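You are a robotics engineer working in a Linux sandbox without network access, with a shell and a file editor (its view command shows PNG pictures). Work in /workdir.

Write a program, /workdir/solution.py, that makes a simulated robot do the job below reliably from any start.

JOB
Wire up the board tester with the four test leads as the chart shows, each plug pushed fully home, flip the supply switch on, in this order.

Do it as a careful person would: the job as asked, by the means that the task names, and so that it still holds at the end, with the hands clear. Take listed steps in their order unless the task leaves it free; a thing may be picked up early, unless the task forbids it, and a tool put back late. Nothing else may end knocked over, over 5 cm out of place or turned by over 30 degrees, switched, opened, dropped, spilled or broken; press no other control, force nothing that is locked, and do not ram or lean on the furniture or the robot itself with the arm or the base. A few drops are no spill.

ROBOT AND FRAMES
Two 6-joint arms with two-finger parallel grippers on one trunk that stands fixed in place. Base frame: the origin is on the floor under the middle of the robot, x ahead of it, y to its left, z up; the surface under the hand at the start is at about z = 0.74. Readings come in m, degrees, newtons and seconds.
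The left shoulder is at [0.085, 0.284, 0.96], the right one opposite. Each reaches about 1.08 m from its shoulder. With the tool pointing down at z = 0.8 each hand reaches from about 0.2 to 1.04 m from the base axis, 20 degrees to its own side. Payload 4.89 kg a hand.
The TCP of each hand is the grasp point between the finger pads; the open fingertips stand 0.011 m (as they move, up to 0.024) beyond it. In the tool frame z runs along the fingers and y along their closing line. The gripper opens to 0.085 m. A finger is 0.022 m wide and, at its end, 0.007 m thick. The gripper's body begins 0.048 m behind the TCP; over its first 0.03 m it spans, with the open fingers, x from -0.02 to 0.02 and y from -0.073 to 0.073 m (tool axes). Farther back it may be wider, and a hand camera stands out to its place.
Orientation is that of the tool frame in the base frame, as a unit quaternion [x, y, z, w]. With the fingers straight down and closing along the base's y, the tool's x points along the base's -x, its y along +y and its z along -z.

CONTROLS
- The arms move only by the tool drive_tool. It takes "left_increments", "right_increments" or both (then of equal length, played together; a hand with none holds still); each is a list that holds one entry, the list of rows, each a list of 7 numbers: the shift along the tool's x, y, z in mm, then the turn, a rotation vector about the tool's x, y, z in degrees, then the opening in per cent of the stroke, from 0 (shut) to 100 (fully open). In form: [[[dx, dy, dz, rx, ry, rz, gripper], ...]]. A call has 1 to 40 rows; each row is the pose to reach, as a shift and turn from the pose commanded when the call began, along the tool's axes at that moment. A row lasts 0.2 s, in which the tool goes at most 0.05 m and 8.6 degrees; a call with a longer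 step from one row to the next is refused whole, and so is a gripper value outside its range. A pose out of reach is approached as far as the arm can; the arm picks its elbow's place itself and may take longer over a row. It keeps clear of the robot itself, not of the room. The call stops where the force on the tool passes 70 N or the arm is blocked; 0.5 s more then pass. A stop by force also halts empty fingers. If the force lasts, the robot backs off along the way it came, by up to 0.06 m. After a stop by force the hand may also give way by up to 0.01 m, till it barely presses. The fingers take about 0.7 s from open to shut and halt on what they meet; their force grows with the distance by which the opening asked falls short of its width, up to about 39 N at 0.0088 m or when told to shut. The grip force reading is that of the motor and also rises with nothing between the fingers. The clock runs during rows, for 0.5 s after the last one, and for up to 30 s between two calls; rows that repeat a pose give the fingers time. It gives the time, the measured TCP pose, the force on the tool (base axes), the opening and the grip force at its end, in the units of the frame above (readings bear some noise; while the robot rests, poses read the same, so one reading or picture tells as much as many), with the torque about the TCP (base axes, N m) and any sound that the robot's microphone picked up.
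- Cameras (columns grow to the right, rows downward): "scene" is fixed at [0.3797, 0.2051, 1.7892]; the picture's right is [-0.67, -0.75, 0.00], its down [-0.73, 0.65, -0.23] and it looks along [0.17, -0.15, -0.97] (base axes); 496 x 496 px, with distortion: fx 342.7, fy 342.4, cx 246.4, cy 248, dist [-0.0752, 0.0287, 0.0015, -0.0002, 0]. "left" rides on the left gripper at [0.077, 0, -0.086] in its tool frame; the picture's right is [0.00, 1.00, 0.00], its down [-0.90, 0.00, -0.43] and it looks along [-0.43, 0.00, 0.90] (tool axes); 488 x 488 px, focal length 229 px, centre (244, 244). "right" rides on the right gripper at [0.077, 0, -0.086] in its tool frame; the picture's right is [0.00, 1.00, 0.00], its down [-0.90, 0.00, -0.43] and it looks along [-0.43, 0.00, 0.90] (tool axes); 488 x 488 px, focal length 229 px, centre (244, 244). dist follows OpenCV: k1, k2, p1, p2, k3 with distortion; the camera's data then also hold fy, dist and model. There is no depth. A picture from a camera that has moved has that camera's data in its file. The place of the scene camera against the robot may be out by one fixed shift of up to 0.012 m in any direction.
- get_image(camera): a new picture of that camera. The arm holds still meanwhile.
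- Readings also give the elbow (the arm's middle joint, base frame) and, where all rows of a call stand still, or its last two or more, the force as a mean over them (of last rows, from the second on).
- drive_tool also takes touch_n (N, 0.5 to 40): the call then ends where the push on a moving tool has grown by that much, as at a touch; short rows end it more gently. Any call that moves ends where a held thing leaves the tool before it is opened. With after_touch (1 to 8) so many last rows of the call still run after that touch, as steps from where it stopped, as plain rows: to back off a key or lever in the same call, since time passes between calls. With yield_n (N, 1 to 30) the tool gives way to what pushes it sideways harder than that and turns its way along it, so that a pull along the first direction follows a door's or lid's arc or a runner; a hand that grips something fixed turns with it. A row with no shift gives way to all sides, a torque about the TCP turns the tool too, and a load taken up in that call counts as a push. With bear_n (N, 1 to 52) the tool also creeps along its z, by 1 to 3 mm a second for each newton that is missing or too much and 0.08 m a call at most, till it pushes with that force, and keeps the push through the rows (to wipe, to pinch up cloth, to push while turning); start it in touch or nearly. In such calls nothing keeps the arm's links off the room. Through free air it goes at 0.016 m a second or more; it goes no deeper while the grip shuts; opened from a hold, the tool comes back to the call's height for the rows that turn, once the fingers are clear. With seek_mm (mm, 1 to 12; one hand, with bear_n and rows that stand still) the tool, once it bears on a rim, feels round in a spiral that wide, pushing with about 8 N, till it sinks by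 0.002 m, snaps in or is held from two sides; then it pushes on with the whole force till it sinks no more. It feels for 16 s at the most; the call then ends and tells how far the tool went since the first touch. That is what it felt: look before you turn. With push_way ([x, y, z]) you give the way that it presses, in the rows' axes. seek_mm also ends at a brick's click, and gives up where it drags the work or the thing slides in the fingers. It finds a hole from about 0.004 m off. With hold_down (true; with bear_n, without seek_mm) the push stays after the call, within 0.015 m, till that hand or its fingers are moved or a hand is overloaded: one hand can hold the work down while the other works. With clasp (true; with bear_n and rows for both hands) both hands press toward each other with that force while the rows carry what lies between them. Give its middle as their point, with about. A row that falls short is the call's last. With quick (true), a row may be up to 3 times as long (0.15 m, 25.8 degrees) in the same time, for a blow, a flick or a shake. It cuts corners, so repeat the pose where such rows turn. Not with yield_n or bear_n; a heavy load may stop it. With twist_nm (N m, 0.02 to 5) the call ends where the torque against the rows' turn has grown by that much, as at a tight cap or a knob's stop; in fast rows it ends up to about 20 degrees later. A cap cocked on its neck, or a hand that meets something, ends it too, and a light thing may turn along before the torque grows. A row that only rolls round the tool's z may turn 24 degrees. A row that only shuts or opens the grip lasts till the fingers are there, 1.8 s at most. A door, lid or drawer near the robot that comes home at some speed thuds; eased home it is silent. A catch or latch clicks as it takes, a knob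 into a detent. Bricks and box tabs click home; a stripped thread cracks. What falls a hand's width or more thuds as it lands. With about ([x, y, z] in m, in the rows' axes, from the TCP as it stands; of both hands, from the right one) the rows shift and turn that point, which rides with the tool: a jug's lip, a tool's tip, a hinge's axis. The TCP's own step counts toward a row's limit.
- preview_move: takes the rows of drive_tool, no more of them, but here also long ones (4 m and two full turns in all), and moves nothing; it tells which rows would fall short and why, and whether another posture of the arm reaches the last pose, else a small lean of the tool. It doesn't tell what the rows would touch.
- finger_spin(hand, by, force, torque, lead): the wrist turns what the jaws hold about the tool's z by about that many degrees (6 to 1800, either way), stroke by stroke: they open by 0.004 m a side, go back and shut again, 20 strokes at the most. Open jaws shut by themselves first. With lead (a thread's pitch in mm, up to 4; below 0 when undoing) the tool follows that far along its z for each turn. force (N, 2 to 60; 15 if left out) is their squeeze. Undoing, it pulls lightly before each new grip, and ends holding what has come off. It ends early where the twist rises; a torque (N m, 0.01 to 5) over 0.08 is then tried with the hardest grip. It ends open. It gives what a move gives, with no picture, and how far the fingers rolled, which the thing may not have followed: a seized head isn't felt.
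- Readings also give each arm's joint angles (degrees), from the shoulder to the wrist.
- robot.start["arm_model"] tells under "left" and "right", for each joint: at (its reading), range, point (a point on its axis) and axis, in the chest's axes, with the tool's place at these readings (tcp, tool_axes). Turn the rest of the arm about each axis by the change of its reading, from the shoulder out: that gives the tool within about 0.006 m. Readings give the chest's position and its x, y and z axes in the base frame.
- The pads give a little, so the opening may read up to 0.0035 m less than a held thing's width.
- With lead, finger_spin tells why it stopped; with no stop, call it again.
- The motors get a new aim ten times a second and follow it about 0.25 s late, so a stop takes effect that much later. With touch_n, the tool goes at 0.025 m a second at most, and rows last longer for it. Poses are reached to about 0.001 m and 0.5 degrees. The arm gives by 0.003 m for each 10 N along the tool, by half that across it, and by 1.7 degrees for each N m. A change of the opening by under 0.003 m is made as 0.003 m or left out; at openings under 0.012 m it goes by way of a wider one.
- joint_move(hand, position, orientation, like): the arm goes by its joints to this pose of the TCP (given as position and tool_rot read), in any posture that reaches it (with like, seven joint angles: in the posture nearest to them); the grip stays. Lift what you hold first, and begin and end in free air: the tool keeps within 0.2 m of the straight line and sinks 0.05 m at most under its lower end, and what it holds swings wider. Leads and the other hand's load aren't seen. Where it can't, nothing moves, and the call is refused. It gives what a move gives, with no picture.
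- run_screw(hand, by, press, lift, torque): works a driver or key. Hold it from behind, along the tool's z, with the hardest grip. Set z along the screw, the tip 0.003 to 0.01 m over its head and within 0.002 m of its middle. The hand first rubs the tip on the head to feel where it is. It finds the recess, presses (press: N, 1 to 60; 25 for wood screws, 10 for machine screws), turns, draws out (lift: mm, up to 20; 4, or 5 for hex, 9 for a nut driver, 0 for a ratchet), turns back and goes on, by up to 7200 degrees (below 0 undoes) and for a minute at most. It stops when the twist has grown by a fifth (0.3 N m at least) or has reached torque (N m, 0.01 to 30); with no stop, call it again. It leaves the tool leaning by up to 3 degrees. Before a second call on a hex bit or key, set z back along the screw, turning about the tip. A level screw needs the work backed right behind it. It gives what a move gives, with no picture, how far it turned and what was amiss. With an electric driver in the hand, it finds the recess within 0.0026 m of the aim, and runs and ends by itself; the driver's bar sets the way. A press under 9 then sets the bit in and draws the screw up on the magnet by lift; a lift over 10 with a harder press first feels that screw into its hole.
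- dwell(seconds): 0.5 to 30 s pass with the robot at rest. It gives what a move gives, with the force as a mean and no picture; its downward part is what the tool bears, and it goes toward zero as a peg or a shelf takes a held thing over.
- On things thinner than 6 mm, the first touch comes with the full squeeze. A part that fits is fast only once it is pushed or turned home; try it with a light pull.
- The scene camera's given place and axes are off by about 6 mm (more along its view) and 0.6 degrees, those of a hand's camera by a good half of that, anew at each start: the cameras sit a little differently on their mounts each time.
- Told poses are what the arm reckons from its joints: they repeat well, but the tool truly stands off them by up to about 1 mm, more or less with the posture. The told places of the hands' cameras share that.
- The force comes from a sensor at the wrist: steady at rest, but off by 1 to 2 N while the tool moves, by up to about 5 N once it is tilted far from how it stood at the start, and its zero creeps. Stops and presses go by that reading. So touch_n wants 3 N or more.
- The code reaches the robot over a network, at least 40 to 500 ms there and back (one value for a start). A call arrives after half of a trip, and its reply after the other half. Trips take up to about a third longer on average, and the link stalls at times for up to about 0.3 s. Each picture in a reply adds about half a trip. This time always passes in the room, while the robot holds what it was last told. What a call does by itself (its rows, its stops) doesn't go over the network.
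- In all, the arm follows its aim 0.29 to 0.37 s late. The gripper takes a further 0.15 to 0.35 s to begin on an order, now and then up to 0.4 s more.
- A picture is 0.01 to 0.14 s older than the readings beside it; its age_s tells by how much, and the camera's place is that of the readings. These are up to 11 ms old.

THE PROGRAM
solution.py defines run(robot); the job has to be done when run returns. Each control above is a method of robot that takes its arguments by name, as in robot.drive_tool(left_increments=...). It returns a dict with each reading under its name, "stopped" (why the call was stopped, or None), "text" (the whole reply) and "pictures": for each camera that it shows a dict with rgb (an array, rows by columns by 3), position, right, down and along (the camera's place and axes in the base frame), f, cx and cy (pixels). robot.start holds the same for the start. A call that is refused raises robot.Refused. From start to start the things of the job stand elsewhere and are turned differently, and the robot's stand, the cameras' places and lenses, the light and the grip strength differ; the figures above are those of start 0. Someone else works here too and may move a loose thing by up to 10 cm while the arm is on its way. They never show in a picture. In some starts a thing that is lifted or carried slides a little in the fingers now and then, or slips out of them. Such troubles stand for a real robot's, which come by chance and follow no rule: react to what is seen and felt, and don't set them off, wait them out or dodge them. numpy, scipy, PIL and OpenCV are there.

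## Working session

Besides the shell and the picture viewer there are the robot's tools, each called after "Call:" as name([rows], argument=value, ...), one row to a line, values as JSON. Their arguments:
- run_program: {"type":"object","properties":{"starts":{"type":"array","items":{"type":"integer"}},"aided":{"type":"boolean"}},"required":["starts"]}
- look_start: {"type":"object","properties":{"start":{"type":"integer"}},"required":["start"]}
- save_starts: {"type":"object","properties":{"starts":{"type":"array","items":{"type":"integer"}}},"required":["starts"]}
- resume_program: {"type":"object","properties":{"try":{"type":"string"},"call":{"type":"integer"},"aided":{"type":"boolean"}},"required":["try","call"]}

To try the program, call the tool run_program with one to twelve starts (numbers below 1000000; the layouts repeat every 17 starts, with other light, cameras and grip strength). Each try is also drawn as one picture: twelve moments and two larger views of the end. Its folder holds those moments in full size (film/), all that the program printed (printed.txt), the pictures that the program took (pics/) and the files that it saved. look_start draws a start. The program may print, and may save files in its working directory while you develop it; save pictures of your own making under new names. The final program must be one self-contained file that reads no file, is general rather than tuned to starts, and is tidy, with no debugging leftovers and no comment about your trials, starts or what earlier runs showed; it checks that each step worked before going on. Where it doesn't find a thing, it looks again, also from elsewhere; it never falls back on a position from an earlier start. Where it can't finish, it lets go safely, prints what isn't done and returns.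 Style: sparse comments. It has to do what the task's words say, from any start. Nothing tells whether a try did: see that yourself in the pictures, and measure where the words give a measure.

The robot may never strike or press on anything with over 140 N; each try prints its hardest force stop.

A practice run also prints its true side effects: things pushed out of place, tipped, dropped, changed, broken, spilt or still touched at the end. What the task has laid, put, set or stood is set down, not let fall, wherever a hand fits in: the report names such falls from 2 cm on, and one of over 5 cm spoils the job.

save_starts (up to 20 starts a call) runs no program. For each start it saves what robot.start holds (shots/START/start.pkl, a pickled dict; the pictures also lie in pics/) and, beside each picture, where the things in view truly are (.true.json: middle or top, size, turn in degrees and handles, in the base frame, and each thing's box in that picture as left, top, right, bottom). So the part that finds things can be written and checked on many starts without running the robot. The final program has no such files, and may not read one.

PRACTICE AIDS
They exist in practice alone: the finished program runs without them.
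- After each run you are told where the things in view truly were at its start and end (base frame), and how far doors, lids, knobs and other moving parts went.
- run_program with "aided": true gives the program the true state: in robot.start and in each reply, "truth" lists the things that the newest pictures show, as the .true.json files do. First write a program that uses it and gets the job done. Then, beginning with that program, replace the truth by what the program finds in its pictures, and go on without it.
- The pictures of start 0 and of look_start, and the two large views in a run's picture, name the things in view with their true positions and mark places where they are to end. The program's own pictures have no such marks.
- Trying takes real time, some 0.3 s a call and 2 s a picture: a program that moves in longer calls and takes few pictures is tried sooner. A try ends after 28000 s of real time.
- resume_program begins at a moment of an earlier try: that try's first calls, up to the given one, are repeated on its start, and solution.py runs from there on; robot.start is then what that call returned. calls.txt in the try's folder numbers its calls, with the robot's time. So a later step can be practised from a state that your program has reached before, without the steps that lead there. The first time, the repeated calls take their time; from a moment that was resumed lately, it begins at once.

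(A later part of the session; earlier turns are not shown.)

Call:
run_program(starts=[13,1,2,6,8,11,12,15], aided=true)

```text
start 13: the program ran to its end; ended at 419 s after 249 calls; force stops 0; side effects: none; picture: runs/007_start13/film.png
truly, at the start (base frame, m): black test lead middle [0.593, 0.265, 0.742]; black test plug middle [0.711, 0.333, 0.745], turned -82.0 degrees; black test plug middle [0.726, 0.234, 0.745], turned -82.0 degrees; red test lead middle [0.67, 0.146, 0.742]; red test plug middle [0.796, 0.199, 0.745], turned -88.0 degrees; red test plug middle [0.799, 0.099, 0.745], turned -88.0 degrees; white test lead middle [0.593, 0.035, 0.742]; white test plug middle [0.726, 0.03, 0.744], turned -114.0 degrees; white test plug middle [0.685, -0.061, 0.744], turned -114.0 degrees; yellow test lead middle [0.651, -0.334, 0.742]; yellow test plug middle [0.73, -0.226, 0.745], turned -58.0 degrees; yellow test plug middle [0.783, -0.311, 0.745], turned -58.0 degrees; supply switch middle [0.936, 0.297, 0.817], slid to 0.0 (shut 0.0, open 0.014)
truly, at the end (base frame, m): black test lead middle [0.735, 0.172, 0.758]; black test plug middle [0.852, 0.28, 0.774], turned -90.0 degrees; black test plug middle [0.853, 0.067, 0.774], turned -90.0 degrees; red test lead middle [0.728, 0.168, 0.754]; red test plug middle [0.852, 0.232, 0.774], turned -90.0 degrees; red test plug middle [0.852, 0.115, 0.774], turned -90.0 degrees; white test lead middle [0.73, -0.066, 0.756]; white test plug middle [0.851, -0.008, 0.774], turned -91.0 degrees; white test plug middle [0.85, -0.137, 0.774], turned -90.0 degrees; yellow test lead middle [0.73, -0.284, 0.756]; yellow test plug middle [0.852, -0.213, 0.774], turned -90.0 degrees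; yellow test plug middle [0.851, -0.345, 0.774], turned -90.0 degrees; supply switch middle [0.936, 0.283, 0.817], slid to 0.014 (shut 0.0, open 0.014)
truly, parts that move: supply switch slides from 0 (shut) to 14 (open) mm: 0 at the start, 0 to 14 on the way, 14 at the end
time 418.8 views 62 seeks 1 {'again': 1, 'tug': 1, 'COVERED': 2, 'not there': 1, 'off aim': 1}
All leads are in and the supply is on.

start 1: the program ran to its end; ended at 628 s after 386 calls; force stops 0; side effects: none; picture: runs/007_start1/film.png
truly, at the start (base frame, m): black test lead middle [0.649, 0.363, 0.742]; black test plug middle [0.782, 0.395, 0.745], turned -98.0 degrees; black test plug middle [0.768, 0.296, 0.745], turned -98.0 degrees; red test lead middle [0.686, 0.054, 0.744]; red test plug middle [0.771, 0.162, 0.745], turned -58.0 degrees; red test plug middle [0.821, 0.076, 0.745], turned -57.0 degrees; white test lead middle [0.62, -0.062, 0.744]; white test plug middle [0.744, -0.056, 0.744], turned -122.0 degrees; white test plug middle [0.722, -0.156, 0.744], turned -103.0 degrees; yellow test lead middle [0.694, -0.167, 0.742]; yellow test plug middle [0.823, -0.132, 0.745], turned -97.0 degrees; yellow test plug middle [0.812, -0.232, 0.745], turned -99.0 degrees; supply switch middle [0.936, 0.297, 0.817], slid to 0.0 (shut 0.0, open 0.014)
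truly, at the end (base frame, m): black test lead middle [0.734, 0.172, 0.757]; black test plug middle [0.852, 0.28, 0.774], turned -90.0 degrees; black test plug middle [0.853, 0.067, 0.774], turned -90.0 degrees; red test lead middle [0.737, 0.142, 0.755]; red test plug middle [0.853, 0.232, 0.774], turned -90.0 degrees; red test plug middle [0.853, 0.115, 0.774], turned -90.0 degrees; white test lead middle [0.753, -0.019, 0.759]; white test plug middle [0.851, -0.007, 0.773], turned -93.0 degrees; white test plug middle [0.85, -0.137, 0.774], turned -90.0 degrees; yellow test lead middle [0.731, -0.269, 0.754]; yellow test plug middle [0.852, -0.213, 0.774], turned -90.0 degrees; yellow test plug middle [0.851, -0.345, 0.774], turned -91.0 degrees; supply switch middle [0.936, 0.283, 0.817], slid to 0.014 (shut 0.0, open 0.014)
truly, parts that move: supply switch slides from 0 (shut) to 14 (open) mm: 0 at the start, 0 to 14 on the way, 14 at the end
time 628.2 views 66 seeks 3 {'UNSURE': 2, 'again': 5, 'tug': 1, 'HIGH': 1, 'not there': 4, 'off aim': 6}
All leads are in and the supply is on.

start 2: the program ran to its end; ended at 397 s after 231 calls; force stops 0; side effects: none; picture: runs/007_start2/film.png
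truly, at the start (base frame, m): black test lead middle [0.65, 0.33, 0.742]; black test plug middle [0.788, 0.343, 0.745], turned -108.0 degrees; black test plug middle [0.757, 0.248, 0.745], turned -109.0 degrees; red test lead middle [0.699, 0.292, 0.743]; red test plug middle [0.836, 0.285, 0.745], turned -115.0 degrees; red test plug middle [0.794, 0.195, 0.745], turned -115.0 degrees; white test lead middle [0.604, -0.076, 0.742]; white test plug middle [0.67, 0.04, 0.744], turned -51.0 degrees; white test plug middle [0.732, -0.038, 0.744], turned -51.0 degrees; yellow test lead middle [0.628, -0.254, 0.742]; yellow test plug middle [0.743, -0.186, 0.745], turned -81.0 degrees; yellow test plug middle [0.759, -0.285, 0.745], turned -81.0 degrees; supply switch middle [0.936, 0.297, 0.817], slid to 0.0 (shut 0.0, open 0.014)
truly, at the end (base frame, m): black test lead middle [0.734, 0.172, 0.756]; black test plug middle [0.852, 0.28, 0.774], turned -90.0 degrees; black test plug middle [0.852, 0.067, 0.774], turned -90.0 degrees; red test lead middle [0.728, 0.167, 0.755]; red test plug middle [0.853, 0.232, 0.774], turned -90.0 degrees; red test plug middle [0.853, 0.115, 0.774], turned -90.0 degrees; white test lead middle [0.73, -0.076, 0.757]; white test plug middle [0.851, -0.008, 0.775], turned -91.0 degrees; white test plug middle [0.85, -0.137, 0.774], turned -90.0 degrees; yellow test lead middle [0.73, -0.283, 0.756]; yellow test plug middle [0.851, -0.213, 0.774], turned -90.0 degrees; yellow test plug middle [0.852, -0.345, 0.774], turned -90.0 degrees; supply switch middle [0.936, 0.283, 0.817], slid to 0.014 (shut 0.0, open 0.014)
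truly, parts that move: supply switch slides from 0 (shut) to 14 (open) mm: 0 at the start, 0 to 14 on the way, 14 at the end
time 396.6 views 59 seeks 1 {'again': 1, 'off aim': 1}
All leads are in and the supply is on.

start 6: the program ran to its end; ended at 414 s after 224 calls; force stops 0; side effects: none; picture: runs/007_start6/film.png
truly, at the start (base frame, m): black test lead middle [0.594, 0.141, 0.743]; black test plug middle [0.706, 0.218, 0.745], turned -77.0 degrees; black test plug middle [0.729, 0.121, 0.745], turned -74.0 degrees; red test lead middle [0.7, 0.079, 0.742]; red test plug middle [0.81, 0.159, 0.745], turned -77.0 degrees; red test plug middle [0.836, 0.062, 0.745], turned -76.0 degrees; white test lead middle [0.634, -0.176, 0.742]; white test plug middle [0.701, -0.06, 0.744], turned -52.0 degrees; white test plug middle [0.762, -0.139, 0.744], turned -52.0 degrees; yellow test lead middle [0.593, -0.316, 0.742]; yellow test plug middle [0.727, -0.301, 0.745], turned -106.0 degrees; yellow test plug middle [0.699, -0.398, 0.745], turned -106.0 degrees; supply switch middle [0.936, 0.197, 0.817], slid to 0.0 (shut 0.0, open 0.014)
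truly, at the end (base frame, m): black test lead middle [0.734, 0.075, 0.757]; black test plug middle [0.853, 0.18, 0.774], turned -90.0 degrees; black test plug middle [0.853, -0.033, 0.774], turned -90.0 degrees; red test lead middle [0.729, 0.068, 0.754]; red test plug middle [0.853, 0.132, 0.774], turned -90.0 degrees; red test plug middle [0.853, 0.015, 0.774], turned -90.0 degrees; white test lead middle [0.73, -0.178, 0.756]; white test plug middle [0.851, -0.109, 0.774], turned -89.0 degrees; white test plug middle [0.85, -0.237, 0.774], turned -90.0 degrees; yellow test lead middle [0.729, -0.383, 0.755]; yellow test plug middle [0.85, -0.313, 0.774], turned -90.0 degrees; yellow test plug middle [0.851, -0.445, 0.774], turned -90.0 degrees; supply switch middle [0.936, 0.183, 0.817], slid to 0.014 (shut 0.0, open 0.014)
truly, parts that move: supply switch slides from 0 (shut) to 14 (open) mm: 0 at the start, 0 to 14 on the way, 14 at the end
time 413.5 views 47 seeks 1 {'off aim': 4}
All leads are in and the supply is on.

start 8: the program ran to its end; ended at 470 s after 250 calls; force stops 0; side effects: none; picture: runs/007_start8/film.png
truly, at the start (base frame, m): black test lead middle [0.53, 0.251, 0.742]; black test plug middle [0.638, 0.335, 0.745], turned -74.0 degrees; black test plug middle [0.666, 0.239, 0.745], turned -74.0 degrees; red test lead middle [0.489, 0.073, 0.743]; red test plug middle [0.607, 0.143, 0.745], turned -81.0 degrees; red test plug middle [0.622, 0.038, 0.745], turned -84.0 degrees; white test lead middle [0.442, -0.025, 0.743]; white test plug middle [0.561, -0.013, 0.744], turned -112.0 degrees; white test plug middle [0.558, -0.11, 0.744], turned -108.0 degrees; yellow test lead middle [0.458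, -0.366, 0.742]; yellow test plug middle [0.56, -0.278, 0.745], turned -71.0 degrees; yellow test plug middle [0.592, -0.373, 0.745], turned -71.0 degrees; supply switch middle [0.786, 0.247, 0.817], slid to 0.0 (shut 0.0, open 0.014)
truly, at the end (base frame, m): black test lead middle [0.601, 0.088, 0.76]; black test plug middle [0.703, 0.23, 0.774], turned -90.0 degrees; black test plug middle [0.702, 0.017, 0.774], turned -90.0 degrees; red test lead middle [0.613, 0.063, 0.756]; red test plug middle [0.703, 0.182, 0.774], turned -90.0 degrees; red test plug middle [0.703, 0.065, 0.774], turned -90.0 degrees; white test lead middle [0.587, -0.102, 0.754]; white test plug middle [0.7, -0.059, 0.775], turned -88.0 degrees; white test plug middle [0.7, -0.187, 0.774], turned -91.0 degrees; yellow test lead middle [0.58, -0.324, 0.756]; yellow test plug middle [0.701, -0.263, 0.774], turned -90.0 degrees; yellow test plug middle [0.702, -0.395, 0.774], turned -90.0 degrees; supply switch middle [0.786, 0.233, 0.817], slid to 0.014 (shut 0.0, open 0.014); reject tray middle [0.656, 0.6, 0.751], turned -90.0 degrees
truly, parts that move: supply switch slides from 0 (shut) to 14 (open) mm: 0 at the start, 0 to 14 on the way, 14 at the end
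time 470.3 views 52 seeks 1 {'FAILED': 1, 'HIGH': 2, 'not there': 1, 'off aim': 3}
All leads are in and the supply is on.

start 11: the program ran to its end; ended at 406 s after 238 calls; force stops 0; side effects: none; picture: runs/007_start11/film.png
truly, at the start (base frame, m): black test lead middle [0.573, 0.157, 0.743]; black test plug middle [0.7, 0.216, 0.745], turned -84.0 degrees; black test plug middle [0.699, 0.127, 0.746], turned -81.0 degrees; red test lead middle [0.634, 0.061, 0.742]; red test plug middle [0.771, 0.06, 0.745], turned -112.0 degrees; red test plug middle [0.734, -0.033, 0.745], turned -112.0 degrees; white test lead middle [0.568, -0.187, 0.742]; white test plug middle [0.692, -0.138, 0.744], turned -90.0 degrees; white test plug middle [0.69, -0.238, 0.744], turned -90.0 degrees; yellow test lead middle [0.67, -0.355, 0.742]; yellow test plug middle [0.802, -0.377, 0.745], turned -121.0 degrees; yellow test plug middle [0.75, -0.462, 0.745], turned -121.0 degrees; supply switch middle [0.886, 0.197, 0.817], slid to 0.0 (shut 0.0, open 0.014)
truly, at the end (base frame, m): black test lead middle [0.684, 0.074, 0.757]; black test plug middle [0.802, 0.18, 0.774], turned -90.0 degrees; black test plug middle [0.803, -0.033, 0.774], turned -90.0 degrees; red test lead middle [0.678, 0.069, 0.754]; red test plug middle [0.803, 0.132, 0.774], turned -90.0 degrees; red test plug middle [0.802, 0.015, 0.774], turned -90.0 degrees; white test lead middle [0.68, -0.167, 0.756]; white test plug middle [0.801, -0.108, 0.774], turned -90.0 degrees; white test plug middle [0.8, -0.237, 0.774], turned -90.0 degrees; yellow test lead middle [0.679, -0.374, 0.756]; yellow test plug middle [0.8, -0.313, 0.774], turned -90.0 degrees; yellow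 test plug middle [0.802, -0.445, 0.774], turned -90.0 degrees; supply switch middle [0.886, 0.183, 0.817], slid to 0.014 (shut 0.0, open 0.014); reject tray middle [0.756, 0.55, 0.751], turned -90.0 degrees
truly, parts that move: supply switch slides from 0 (shut) to 14 (open) mm: 0 at the start, 0 to 14 on the way, 14 at the end
time 405.9 views 52 seeks 1 {'again': 1, 'tug': 2, 'HIGH': 3, 'COVERED': 4, 'not there': 2, 'off aim': 1}
All leads are in and the supply is on.

start 12: the program ran to its end; ended at 506 s after 236 calls; force stops 0; side effects: none; picture: runs/007_start12/film.png
truly, at the start (base frame, m): black test lead middle [0.56, 0.206, 0.742]; black test plug middle [0.696, 0.203, 0.745], turned -113.0 degrees; black test plug middle [0.657, 0.111, 0.745], turned -113.0 degrees; red test lead middle [0.656, -0.092, 0.742]; red test plug middle [0.738, 0.017, 0.745], turned -59.0 degrees; red test plug middle [0.791, -0.069, 0.745], turned -59.0 degrees; white test lead middle [0.551, -0.168, 0.743]; white test plug middle [0.659, -0.088, 0.744], turned -72.0 degrees; white test plug middle [0.682, -0.185, 0.744], turned -75.0 degrees; yellow test lead middle [0.626, -0.317, 0.742]; yellow test plug middle [0.756, -0.349, 0.745], turned -126.0 degrees; yellow test plug middle [0.697, -0.43, 0.745], turned -126.0 degrees; supply switch middle [0.886, 0.197, 0.817], slid to 0.0 (shut 0.0, open 0.014)
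truly, at the end (base frame, m): black test lead middle [0.684, 0.075, 0.757]; black test plug middle [0.803, 0.18, 0.774], turned -90.0 degrees; black test plug middle [0.803, -0.033, 0.774], turned -90.0 degrees; red test lead middle [0.679, 0.066, 0.754]; red test plug middle [0.803, 0.132, 0.774], turned -90.0 degrees; red test plug middle [0.802, 0.015, 0.774], turned -90.0 degrees; white test lead middle [0.68, -0.176, 0.757]; white test plug middle [0.801, -0.108, 0.775], turned -90.0 degrees; white test plug middle [0.8, -0.237, 0.774], turned -91.0 degrees; yellow test lead middle [0.68, -0.375, 0.756]; yellow test plug middle [0.801, -0.313, 0.774], turned -90.0 degrees; yellow test plug middle [0.802, -0.445, 0.774], turned -90.0 degrees; supply switch middle [0.886, 0.183, 0.817], slid to 0.014 (shut 0.0, open 0.014)
truly, parts that move: supply switch slides from 0 (shut) to 14 (open) mm: 0 at the start, 0 to 14 on the way, 14 at the end
time 505.8 views 50 seeks 2 {'tug': 1, 'HIGH': 2, 'COVERED': 2, 'not there': 1, 'off aim': 6}
All leads are in and the supply is on.

start 15: the program ran to its end; ended at 488 s after 237 calls; force stops 0; side effects: none; picture: runs/007_start15/film.png
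truly, at the start (base frame, m): black test lead middle [0.701, 0.256, 0.742]; black test plug middle [0.786, 0.363, 0.745], turned -60.0 degrees; black test plug middle [0.836, 0.276, 0.745], turned -60.0 degrees; red test lead middle [0.688, 0.101, 0.742]; red test plug middle [0.778, 0.203, 0.745], turned -63.0 degrees; red test plug middle [0.824, 0.114, 0.745], turned -63.0 degrees; white test lead middle [0.679, -0.194, 0.742]; white test plug middle [0.771, -0.098, 0.744], turned -66.0 degrees; white test plug middle [0.811, -0.189, 0.744], turned -66.0 degrees; yellow test lead middle [0.72, -0.361, 0.742]; yellow test plug middle [0.849, -0.326, 0.745], turned -97.0 degrees; yellow test plug middle [0.837, -0.425, 0.745], turned -97.0 degrees; supply switch middle [0.936, 0.247, 0.817], slid to 0.0 (shut 0.0, open 0.014)
truly, at the end (base frame, m): black test lead middle [0.782, 0.083, 0.767]; black test plug middle [0.853, 0.23, 0.774], turned -90.0 degrees; black test plug middle [0.852, 0.017, 0.774], turned -90.0 degrees; red test lead middle [0.728, 0.12, 0.755]; red test plug middle [0.852, 0.182, 0.774], turned -90.0 degrees; red test plug middle [0.853, 0.065, 0.774], turned -90.0 degrees; white test lead middle [0.73, -0.118, 0.756]; white test plug middle [0.851, -0.059, 0.774], turned -89.0 degrees; white test plug middle [0.85, -0.187, 0.774], turned -90.0 degrees; yellow test lead middle [0.729, -0.334, 0.756]; yellow test plug middle [0.851, -0.263, 0.774], turned -90.0 degrees; yellow test plug middle [0.851, -0.395, 0.774], turned -90.0 degrees; supply switch middle [0.936, 0.233, 0.817], slid to 0.014 (shut 0.0, open 0.014)
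truly, parts that move: supply switch slides from 0 (shut) to 14 (open) mm: 0 at the start, 0 to 14 on the way, 14 at the end
time 487.8 views 50 seeks 2 {'tug': 1, 'HIGH': 2, 'NOGRIP': 2, 'not there': 1, 'off aim': 3}
All leads are in and the supply is on.
```

```bash
cd /workdir; ls; ls runs; wc -l src/*
```

```text
ba0.py
build.py
cal005.pkl
dev.py
lib0.py
mont.py
pics
runs
shots
solution.py
src
start0
t_held.py
t_loose.py
t_plug.py
t_sock.py
tl.py
v
002_start0
003_start0
004_start0
005_start1
005_start11
005_start14
005_start2
005_start3
005_start6
006_start0
006_start13
006_start3
006_start7
007_start1
007_start11
007_start12
007_start13
007_start15
007_start2
007_start6
007_start8
  165 src/p1_base.py
  162 src/p2_sockets.py
  272 src/p3_plugs.py
  162 src/p4_arms.py
  176 src/p5_grips.py
  496 src/p6_job.py
   54 src/z_dev.py
 1487 total
```

```bash
cd /workdir; cat src/p6_job.py
```

```text
# ---------------------------------------------------------------- the job

TRAVEL_HEIGHT, HOVER_HEIGHT, CARRY_HEIGHT = 0.125, 0.095, 0.045
CARRY_GAP, STANDOFF, ENTERED, HARDEST_PUSH = 0.075, 0.045, 0.0025, 46
LIKELY, FARTHEST_YAW = 0.68, 120
SURVEYS = [(0.60, 0.21, 0.24, 25), (0.50, 0.15, 0.24, 25), (0.66, 0.30, 0.30, 15), (0.62, 0.13, 0.32, 30)]
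# Camera places for measuring the sockets: gap, side, height, yaw, lean.
CLOSE_VIEWS = [(0.17, 0.0, 0.16, 0, 40), (0.14, -0.07, 0.2, 25, 15), (0.14, 0.07, 0.2, -25, 15), (0.11, 0.0, 0.22, 0, 0),
               (0.2, 0.0, 0.27, 0, 0)]
KNOB_HEIGHT, KNOB_SIZE, KNOB_TRAVEL = 0.077, 0.012, 0.014


class Job:
    def __init__(self, robot):
        self.link = Link(robot)
        self.arms = [Arm(self.link, hand) for hand in HANDS]
        self.row, self.sockets = None, {}
        self.loose, self.filled, self.home, self.switched = [], set(), set(), False
        self.held, self.pinch = None, 0.0
        self.setbacks, self.tries, self.pops = [], Counter(), 0

    # ------------------------------------------------------------ looking

    def look_with_both(self, poses):
        self.link.drive({arm: arm.plan([pose], hold=3) for arm, pose in zip(self.arms, poses)})
        return [arm.look() for arm in self.arms]

    def find_sockets(self):
        views, candidates, places = [], {}, {}

        def take(poses):
            nonlocal places
            views.extend(self.look_with_both(poses))
            if len(places) < len(SOCKETS):
                for view in views[-2:]:
                    for name, found in spot_sockets(view, ROUGH_TABLE_Z + SOCKET_HEIGHT).items():
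                        candidates.setdefault(name, []).extend(found)
                places = pick_row(candidates)

        for x, y, height, lean in SURVEYS:
            take([Pose(np.array([x, side * y, ROUGH_TABLE_Z + height]), tool_axes(0, lean)) for side in (1, -1)])
            if len(places) < 5:
                continue
            row = Row(places)
            line = np.polyfit([list(SOCKETS).index(name) for name in places], row.side(list(places.values())), 1)
            for gap, side, height, yaw, lean in CLOSE_VIEWS:
                take([camera_pose(row.point(gap, middle + side, height), row.yaw + yaw, lean)
                      for middle in np.polyval(line, [1.5, 5.6])])
            if len(places) == len(SOCKETS) and self.measure(views, places):
                for view in views:
                    self.notice(view)
                return
        raise Trouble("the sockets were not found")

    def measure(self, views, places):
        """Settles the sockets' places together with the cameras' true mounts."""
        mounts = {arm.hand: np.zeros(6) for arm in self.arms}
        for search in (0.014, 0.004):
            for view in views:
                view.set_mount(mounts[view.hand])
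            yaw = row_yaw(places.values())
            sightings = [sighting for view in views for sighting in sight_sockets(view, places, yaw, search)]
            counts = Counter(name for _, name, _ in sightings)
            if min(counts[name] for name in SOCKETS) < 2:
                return False
            places, mounts, error = adjust(sightings, places, mounts)
            log('measure', len(sightings), round(error, 2), mounts['left'].round(1), mounts['right'].round(1), round(row_yaw(places.values()), 2))  #DEV
        for arm in self.arms:
            arm.mount = mounts[arm.hand]
        self.sockets, self.row = places, Row(places)
        dev_sockets(self)  #DEV
        return error < 0.6

    def seated(self, name, out=0.0):
        return seated_plug(self.row, self.sockets[name], SOCKETS[name][1], out)

    def all_seated(self):
        return [self.seated(name) for name in self.filled]

    def empty(self, kind=None):
        return [name for name in SOCKETS if name not in self.filled and kind in (None, SOCKETS[name][1])]

    def notice(self, view, least=LIKELY):
        """Updates what is known of the loose plugs. Returns the sight and the plugs in it."""
        row = self.row
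        sight = Sight(view, row, self.all_seated())
        kinds = [kind for kind in SHAPES if self.empty(kind)]
        found = [plug for plug in loose_plugs(sight, row, kinds) if plug.quality > least and row.gap(plug.centre) < 0.3]

        def outdated(plug):
            ends = view.project(plug.centre + np.outer([-0.035, 0, 0.02], plug.axes[:, 0]))
            in_view = view.pixel_size(plug.centre) < 0.0011 and view.read(sight.open, ends[None]).min() > 0.9
            return in_view or any(np.linalg.norm(new.centre - plug.centre) < 0.02 for new in found)

        self.loose = found + [plug for plug in self.loose if not outdated(plug)]
        return sight, found

    def search(self):
        """Sweeps the table for plugs that are still wanted, a second time from other angles."""
        sides = self.row.side(list(self.sockets.values()))
        for gap, yaw, least in ((0.19, 0, LIKELY), (0.12, 35, 0.6), (0.24, -35, 0.55)):
            stops = np.arange(sides.max() + 0.16, sides.min() - 0.2, -0.14)
            nearness = [min(abs(side - self.row.side(self.sockets[name])) for name in self.empty()) for side in stops]
            for side in stops[np.argsort(nearness)]:
                place = self.row.point(gap, side, 0.225)
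                arm = self.take_arm(place)
                self.travel(arm, camera_pose(place, self.row.yaw + yaw, 8))
                self.notice(arm.look(), least)
                if self.choose():
                    return
        raise Trouble("a plug was not found")

    # ------------------------------------------------------------ moving about

    def take_arm(self, *places):
        """The arm that reaches these places best; the other one gets out of its way."""
        arm, other = sorted(self.arms, key=lambda arm: max(np.linalg.norm((p - arm.base)[:2]) for p in places))
        self.park(other)
        return arm

    def travel(self, arm, pose, opening=OPEN):
        """Takes the empty hand to a pose, keeping above the devices."""
        floor = self.row.table + HOVER_HEIGHT if self.row else ROUGH_TABLE_Z + TRAVEL_HEIGHT
        if arm.aim.at[2] < floor - 0.002:
            arm.move(arm.aim.moved((floor - arm.aim.at[2]) * UP))
        arm.opening = opening
        path = [pose]
        if np.linalg.norm((pose.at - arm.aim.at)[:2]) > 0.1:
            floor += TRAVEL_HEIGHT - HOVER_HEIGHT
            path = [end.moved(max(floor - end.at[2], 0) * UP) for end in (arm.aim, pose)] + path
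        arm.link.drive({arm: arm.plan(path, hold=0) + [pose] * 3})

    def park(self, arm):
        if np.linalg.norm(arm.aim.at - arm.rest.at) > 0.01:
            self.travel(arm, arm.rest)

    def hover(self, arm, plug):
        yaw = np.clip(angles(plug.axes)[0], -FARTHEST_YAW, FARTHEST_YAW)
        at = np.append(plug.centre[:2], self.row.table + HOVER_HEIGHT)
        self.travel(arm, Pose(at, tool_axes(yaw, arm.least_lean(at, yaw))))
        return arm.look()

    # ------------------------------------------------------------ picking up

    def setbacks_at(self, plug):
        return sum(np.linalg.norm(plug.centre - place) < 0.02 for place in self.setbacks)

    def choose(self):
        """The next plug and its socket: first those that would end up under other plugs' cords."""
        row, options = self.row, []
        for plug in self.loose:
            others = [other for other in self.loose if other is not plug and self.empty(other.kind)]
            for name in self.empty(plug.kind):
                side = row.side(self.sockets[name])
                cost = 0.1 * list(SOCKETS).index(name) + 2 * row.gap(plug.centre) + 2 * (1 - plug.quality)
                cost += 2.5 * self.setbacks_at(plug)
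                cost += sum(row.gap(other.centre) < 0.12 and abs(row.side(other.centre) - side) < 0.035 for other in others)
                cost += any((row.side(plug.centre) - row.side(mate.centre)) * (side - row.side(self.sockets[twin])) < 0
                            for mate in others if mate.kind == plug.kind for twin in self.empty(plug.kind))
                options.append((cost, len(options), plug, name))
        return min(options)[2:] if options else None

    def close_in(self, arm, plug):
        """Brings the camera squarely behind a plug. Returns the sight and the plug as it lies now."""
        for _ in range(3):
            self.loose = [other for other in self.loose if other is not plug]
            sight, found = self.notice(self.hover(arm, plug), min(LIKELY, plug.quality) - 0.1)
            found = [new for new in found if new.kind == plug.kind and np.linalg.norm(new.centre - plug.centre) < 0.04]
            if not found:
                break
            before, plug = plug, max(found, key=lambda new: new.quality)
            if np.linalg.norm(plug.centre - before.centre) < 0.012 and plug.axes[:, 0] @ before.axes[:, 0] > 0.98:
                return sight, plug
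        return None, None

    def lower(self, arm, grip):
        """Lowers the open fingers. Returns how high above the planned level they came to rest."""
        pose = grip.pose
        arm.opening = grip.opening
        arm.move(Pose(np.append(pose.at[:2], arm.aim.at[2]), pose.axes), pose.moved(0.02 * UP), step=0.025, hold=2)
        if np.linalg.norm(arm.aim.at - pose.at) > 0.023 or arm.aim.axes[:, 1] @ pose.axes[:, 1] < 0.998:
            return np.inf
        touched = arm.feel(((grip.height or -0.0025) - 0.02) * UP, 3.5, 0.0015)
        height = arm.pose.at[2] - pose.at[2]
        log('  down', touched, round(height / MM, 1), 'xy', ((arm.pose.at - pose.at)[:2] / MM).round(1))  #DEV
        if touched:
            arm.move(arm.aim.moved(0.0007 * UP), hold=0)
        return height

    def pinch_between(self, arm, least, most):
        """Shuts the fingers, and opens them again unless they hold something of this width."""
        opening = arm.opening
        arm.grip(0.0)
        log('  shut', arm.width, arm.read('finger_force'), arm.force)  #DEV
        self.pinch = arm.width
        if not least < self.pinch < most:
            arm.grip(opening)
        return arm.opening == 0

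    def take_hold(self, arm, plug):
        held = squared(into_tool(plug, arm.pose))
        self.held = held._replace(centre=held.centre * [1, 0, 1])

    def pick_up(self, arm, plug, grip):
        shape, height = SHAPES[plug.kind], self.lower(arm, grip)
        if height > shape.height - 0.0025:
            return False
        if not grip.height and abs(height) < 0.0018:
            self.row.table += height
            plug = plug._replace(centre=plug.centre + height * UP)
        if not self.pinch_between(arm, shape.width - 0.0016, shape.width + 0.0016):
            return False
        self.take_hold(arm, plug)
        return True

    def tug(self, arm, grip, way):
        """Draws a plug into the open by its cord."""
        log('  tug', grip.pose.at.round(3), round(grip.cost, 2), way.round(1))  #DEV
        if self.lower(arm, grip) < 0.005 and self.pinch_between(arm, 0.001, 0.009):
            reach = np.clip(0.31 - self.row.gap(arm.aim.at), 0.025, 0.06)
            arm.feel(0.015 * UP, 5, 0.005)
            arm.feel(reach * way, 4, 0.005)
            arm.feel(-0.012 * UP, 4, 0.005)
            arm.grip(grip.opening)

    def holding(self, arm):
        return self.held is not None and arm.opening == 0 and arm.width > self.pinch - 0.0025

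    def let_go(self, arm):
        arm.ease()
        arm.grip(SHAPES[self.held.kind].width + 0.012)
        self.held = None

    def set_down(self, arm):
        """Lays the held plug on the table, well in front of the devices, unless it has already fallen."""
        if self.holding(arm):
            plug = out_of_tool(self.held, arm.pose)
            arm.move(arm.aim.moved(-max(0.11 - self.row.gap(plug.centre), 0) * self.row.inward), step=0.01)
            arm.feel((self.row.table - plug.centre[2]) * UP, 3.5, 0.002)
        self.loose.append(out_of_tool(self.held, arm.pose))
        self.let_go(arm)

    # ------------------------------------------------------------ plugging in

    def carry(self, arm, name):
        """Carries the held plug low over the table to just in front of its socket."""
        row, plug, end = self.row, out_of_tool(self.held, arm.pose), self.seated(name)
        shape = SHAPES[plug.kind]
        gap, clear = row.gap(plug.centre), CARRY_GAP + shape.length / 2 + shape.pin
        here, there = row.side(plug.centre), row.side(end.centre)
        path = [plug._replace(centre=row.point(gap, here, CARRY_HEIGHT)),
                plug._replace(centre=row.point(max(gap, clear), here, CARRY_HEIGHT)),
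                end._replace(centre=row.point(clear, there, CARRY_HEIGHT)),
                self.seated(name, shape.pin + STANDOFF)]
        stopped = arm.move(*(tool_for(self.held, place) for place in path), step=0.015, hold=2)
        return not stopped and self.holding(arm)

    def line_up(self, view, name):
        """Measures the held plug and its socket in one picture. Returns the socket's place."""
        row, socket, kind = self.row, self.sockets[name], self.held.kind
        self.held = self.held._replace(centre=self.held.centre + off_centre(view, self.held) * self.held.axes[:, 1])
        window = [size + 0.0025 for size in HOLES[kind]]
        point, quality = fit_plate(view, socket, row.yaw, kind, 0.003, window, view.clear(0))
        log('  socket seen', ((point - socket) / MM).round(1), round(quality, 2), 'table', round(row.table / MM, 1))  #DEV
        if quality > 0.8:
            socket = socket + (point - socket) @ row.left * row.left
        return np.append(socket[:2], row.table + SOCKET_HEIGHT)

    def depth(self, arm, socket):
        return (pin_tip(out_of_tool(self.held, arm.pose)) - socket) @ self.row.inward

    def press(self, arm, socket, newtons, goal):
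        """Pushes in small steps, giving way sideways, until the count of latched plugs reaches goal."""
        inward, pin = self.row.inward, SHAPES[self.held.kind].pin
        for _ in range(25):
            push, depth = -arm.force @ inward, self.depth(arm, socket)
            if (self.link.latched >= goal or not self.holding(arm) or push > newtons or depth > pin + 0.004
                    or (push > 18 and depth < 0.002)):
                break
            sideways = np.clip(arm.force + push * inward, -6, 6) * (push > 3)
            arm.move(arm.aim.moved(0.002 * inward + 0.3 * GIVE_PER_NEWTON * sideways), hold=0)
            dev_tip(self, arm, socket, ' step')  #DEV
        arm.ease()

    def insert(self, arm, socket):
        """Brings the pin into its hole, feeling for it if it meets the rim, and presses it home."""
        row, kind, goal = self.row, self.held.kind, self.link.latched + 1
        pin = SHAPES[kind].pin
        arm.move(tool_for(self.held, seated_plug(row, socket, kind, pin + 0.005)), step=0.015, hold=2)
        dev_tip(self, arm, socket, 'front')  #DEV
        if self.holding(arm):
            arm.feel((pin + 0.007) * row.inward, 6)
        dev_tip(self, arm, socket, 'probe')  #DEV
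        if self.depth(arm, socket) < ENTERED:
            self.press(arm, socket, 9, goal)
        if self.depth(arm, socket) < ENTERED and self.holding(arm) and self.link.latched < goal:
            arm.move(arm.aim, bear_n=10, seek_mm=4, push_way=(arm.aim.axes.T @ row.inward).tolist(),
                     about=pin_tip(self.held).tolist())
            dev_tip(self, arm, socket, 'seek', (self.link.reading['stopped'] or '')[30:90])  #DEV
        self.press(arm, socket, HARDEST_PUSH, goal)
        return self.link.latched >= goal

    def fetch(self, arm, plug, name):
        """Grips a loose plug. One that is hemmed in is put off once, and then drawn clear."""
        sight, plug = self.close_in(arm, plug)
        if plug is None:
            log('  not there')  #DEV
            return False
        row, yaw, tried = self.row, angles(plug.axes)[0], self.setbacks_at(plug)
        self.setbacks.append(plug.centre)
        lean = max(arm.least_lean(plug.centre, yaw), arm.least_lean(self.seated(name).centre, row.yaw))
        grip = plan_grip(sight, row, self.all_seated(), plug, lean) if abs(yaw) < FARTHEST_YAW else None
        dev_grip(self, sight, plug, grip, tried)  #DEV
        if grip is None or is_covered(sight, plug) or tried > 2:
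            tug = plan_tug(arm, sight, row, self.all_seated(), plug) if tried % 2 else None
            if tug:
                self.tug(arm, *tug)
            if tug or grip is None or not tried:
                return False
        if not self.pick_up(arm, plug, grip):
            return False
        self.loose = [other for other in self.loose if other is not plug]
        return True

    def plug_in(self, plug, name):
        arm = self.take_arm(plug.centre, self.seated(name).centre)
        log('plug', name, arm.hand, plug.kind, plug.centre.round(3), round(angles(plug.axes)[0]), 'q', round(plug.quality, 2))  #DEV
        if not self.fetch(arm, plug, name):
            return
        self.tries[name] += 1
        gripped = arm.look()
        if self.carry(arm, name):
            view = arm.look()
            if not has_slid(gripped, view, self.held) or self.tries[name] % 3 == 0:
                socket = self.line_up(view, name)
                if self.insert(arm, socket):
                    dev_tip(self, arm, socket, 'HOME')  #DEV
                    self.home.add(name)
                if name in self.home or self.depth(arm, socket) > ENTERED:
                    if name not in self.home: log('  UNSURE', name, arm.width)  #DEV
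                    self.filled.add(name)
                    self.let_go(arm)
                    return
        log('  FAILED', name, arm.width)  #DEV
        self.set_down(arm)

    # ------------------------------------------------------------ checking and mending

    def see_seated(self, name):
        """How far out of its socket a plug stands, or None if none shows there."""
        home = self.seated(name)
        view = self.hover(self.take_arm(home.centre), home)
        sight = Sight(view, self.row)
        fits = [fit_plug([sight], self.seated(name, out), STICKING, (4, 2), masks=[view.clear(2)])
                for out in np.arange(0, SHAPES[home.kind].pin, 0.004)]
        plug = max(fits, key=lambda plug: plug.quality)
        out = (home.centre - plug.centre) @ self.row.inward
        log('  seated?', name, view.n, round(out / MM, 1), round(plug.quality, 2))  #DEV
        return max(out, 0.0) if plug.quality > 0.5 else None

    def press_again(self, name, out):
        """Presses a plug home by its shoulders; draws it out for a new try if that keeps failing."""
        plug = self.seated(name, out or 0.003)
        shape, arm = SHAPES[plug.kind], self.take_arm(plug.centre)
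        self.tries[name] += 1
        by_body = out is None or self.tries[name] % 3 == 0
        offset = -0.006 if by_body else -shape.length / 2 - FINGER_HALF_WIDTH - 0.0015
        point, opening = plug.centre + offset * self.row.inward, shape.width + 0.01
        pose = grip_pose(point, self.row.yaw, arm.least_lean(point, self.row.yaw), opening, plug.centre[2] - 0.008)
        log('again', name, out, 'body' if by_body else 'shoulder')  #DEV
        self.travel(arm, pose.moved(0.06 * UP), opening)
        if self.lower(arm, Grip(0, pose, opening, MM)) > 0.005:
            return
        if not self.pinch_between(arm, *((shape.width - 0.002, opening) if by_body else (0.002, opening))):
            if by_body:
                self.filled.discard(name)
                self.loose.append(self.seated(name, 0.025))
            return
        self.take_hold(arm, plug)
        goal = self.link.latched + 1
        self.press(arm, self.sockets[name], HARDEST_PUSH, goal)
        if self.link.latched >= goal:
            self.home.add(name)
        elif by_body and not arm.feel(-0.004 * self.row.inward, 3.5):
            self.filled.discard(name)
            self.set_down(arm)
            return
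        self.let_go(arm)

    def mend(self):
        """Deals with plugs that have not snapped home, or have popped out again."""
        if self.link.heard["pop"] > self.pops:
            self.pops = self.link.heard["pop"]
            self.home.clear()
        outs = {name: self.see_seated(name) for name in SOCKETS if name in self.filled - self.home}
        for name in sorted(outs, key=lambda name: -1 if outs[name] is None else -outs[name]):
            if self.link.latched < len(self.filled):
                self.press_again(name, outs[name])

    def inspect(self):
        """Looks at every socket, and takes hold of any plug that does not seem to be home."""
        for name in reversed(SOCKETS):
            out = self.see_seated(name)
            if out is None or out > 0.003:
                self.press_again(name, out)

    def wire(self):
        inspected = False
        for _ in range(50):
            if self.link.latched < len(self.filled):
                self.mend()
                continue
            self.home = set(self.filled)
            if self.empty():
                inspected = False
                if not self.choose():
                    self.search()
                self.plug_in(*self.choose())
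            elif inspected:
                return
            else:
                self.inspect()
                inspected = True
        raise Trouble("a plug would not go in")

    # ------------------------------------------------------------ the switch

    def find_knob(self, view):
        row = self.row
        middle = np.mean([self.sockets[name] for name in SOCKETS if SOCKETS[name][0] == "supply"], axis=0)
        grid = plane_grid(row.point(-0.06, row.side(middle), KNOB_HEIGHT), row.inward, row.left, 100, 220, MM)
        _, red, blue = np.moveaxis(tints(view.logs), -1, 0)
        knob = view.read(ramp(red + 0.55 * blue, 0.4, 0.7) * view.clear(), view.project(grid))
        count, labels, stats, _ = cv2.connectedComponentsWithStats((knob > 0.5).astype(np.uint8))
        blobs = [i for i in range(1, count) if 90 < stats[i, cv2.CC_STAT_AREA] < 600
                 and 9 < stats[i, cv2.CC_STAT_HEIGHT] < 22]
        log('  knob blobs', stats[1:].tolist())  #DEV
        return grid[labels == blobs[0]].mean(axis=0) if len(blobs) == 1 else None

    def see_knob(self, arm, side):
        for gap, shift, lean in ((0.06, 0.0, 15), (0.1, 0.03, 28), (0.04, -0.03, 8)):
            self.travel(arm, camera_pose(self.row.point(gap, side + shift, 0.25), self.row.yaw, lean))
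            knob = self.find_knob(arm.look())
            if knob is not None:
                return knob
        raise Trouble("the supply switch was not found")

    def switch_on(self):
        row, socket = self.row, self.sockets["supply -"]
        arm = self.take_arm(socket)
        off = knob = self.see_knob(arm, row.side(socket))
        log('knob', knob.round(4))  #DEV
        axes = tool_axes(row.yaw, max(15, arm.least_lean(knob, row.yaw)))
        for newtons, step in ((25, 0.001), (40, 0.001), (40, 0.003)):
            tips = knob + (KNOB_SIZE / 2 + 0.018) * row.left
            beside = Pose(tips - finger_reach(0) * axes[:, 2], axes)
            self.travel(arm, beside.moved(0.04 * UP), 0.0)
            arm.move(beside.moved(0.012 * UP))
            if arm.feel(-0.022 * UP, 3.5, 0.0015):
                arm.move(arm.aim.moved(0.0025 * UP))
            log('  beside', ((arm.pose.at - beside.at) / MM).round(1))  #DEV
            remaining = KNOB_TRAVEL - row.side(off) + row.side(knob)
            arm.feel(-(0.012 + remaining + newtons * GIVE_PER_NEWTON) * row.left, newtons, step)
            arm.ease()
            log('  pushed', ((arm.pose.at - beside.at) / MM).round(1), arm.force)  #DEV
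            arm.move(arm.aim.moved(0.004 * row.left), arm.aim.moved(0.004 * row.left + 0.04 * UP))
            knob = self.see_knob(arm, row.side(socket))
            log('  knob moved', ((knob - off) / MM).round(1))  #DEV
            if row.side(off) - row.side(knob) > KNOB_TRAVEL - 0.0015:
                self.switched = True
                return
        raise Trouble("the supply switch would not move")

    def finish(self):
        """Leaves both hands empty and clear of everything."""
        for arm in self.arms:
            if self.holding(arm):
                self.set_down(arm)
            self.park(arm)


def run(robot):
    job = Job(robot)
    dev_start(job)  #DEV
    try:
        job.find_sockets()
        job.wire()
        job.switch_on()
    except (Trouble, robot.Refused) as trouble:
        print("Stopped:", trouble)
    job.finish()
    dev_end(job)  #DEV
    undone = [f"plug in {name}" for name in SOCKETS if name not in job.home] + ["switch on"] * (not job.switched)
    print("Not done: " + ", ".join(undone) if undone else "All leads are in and the supply is on.")
```

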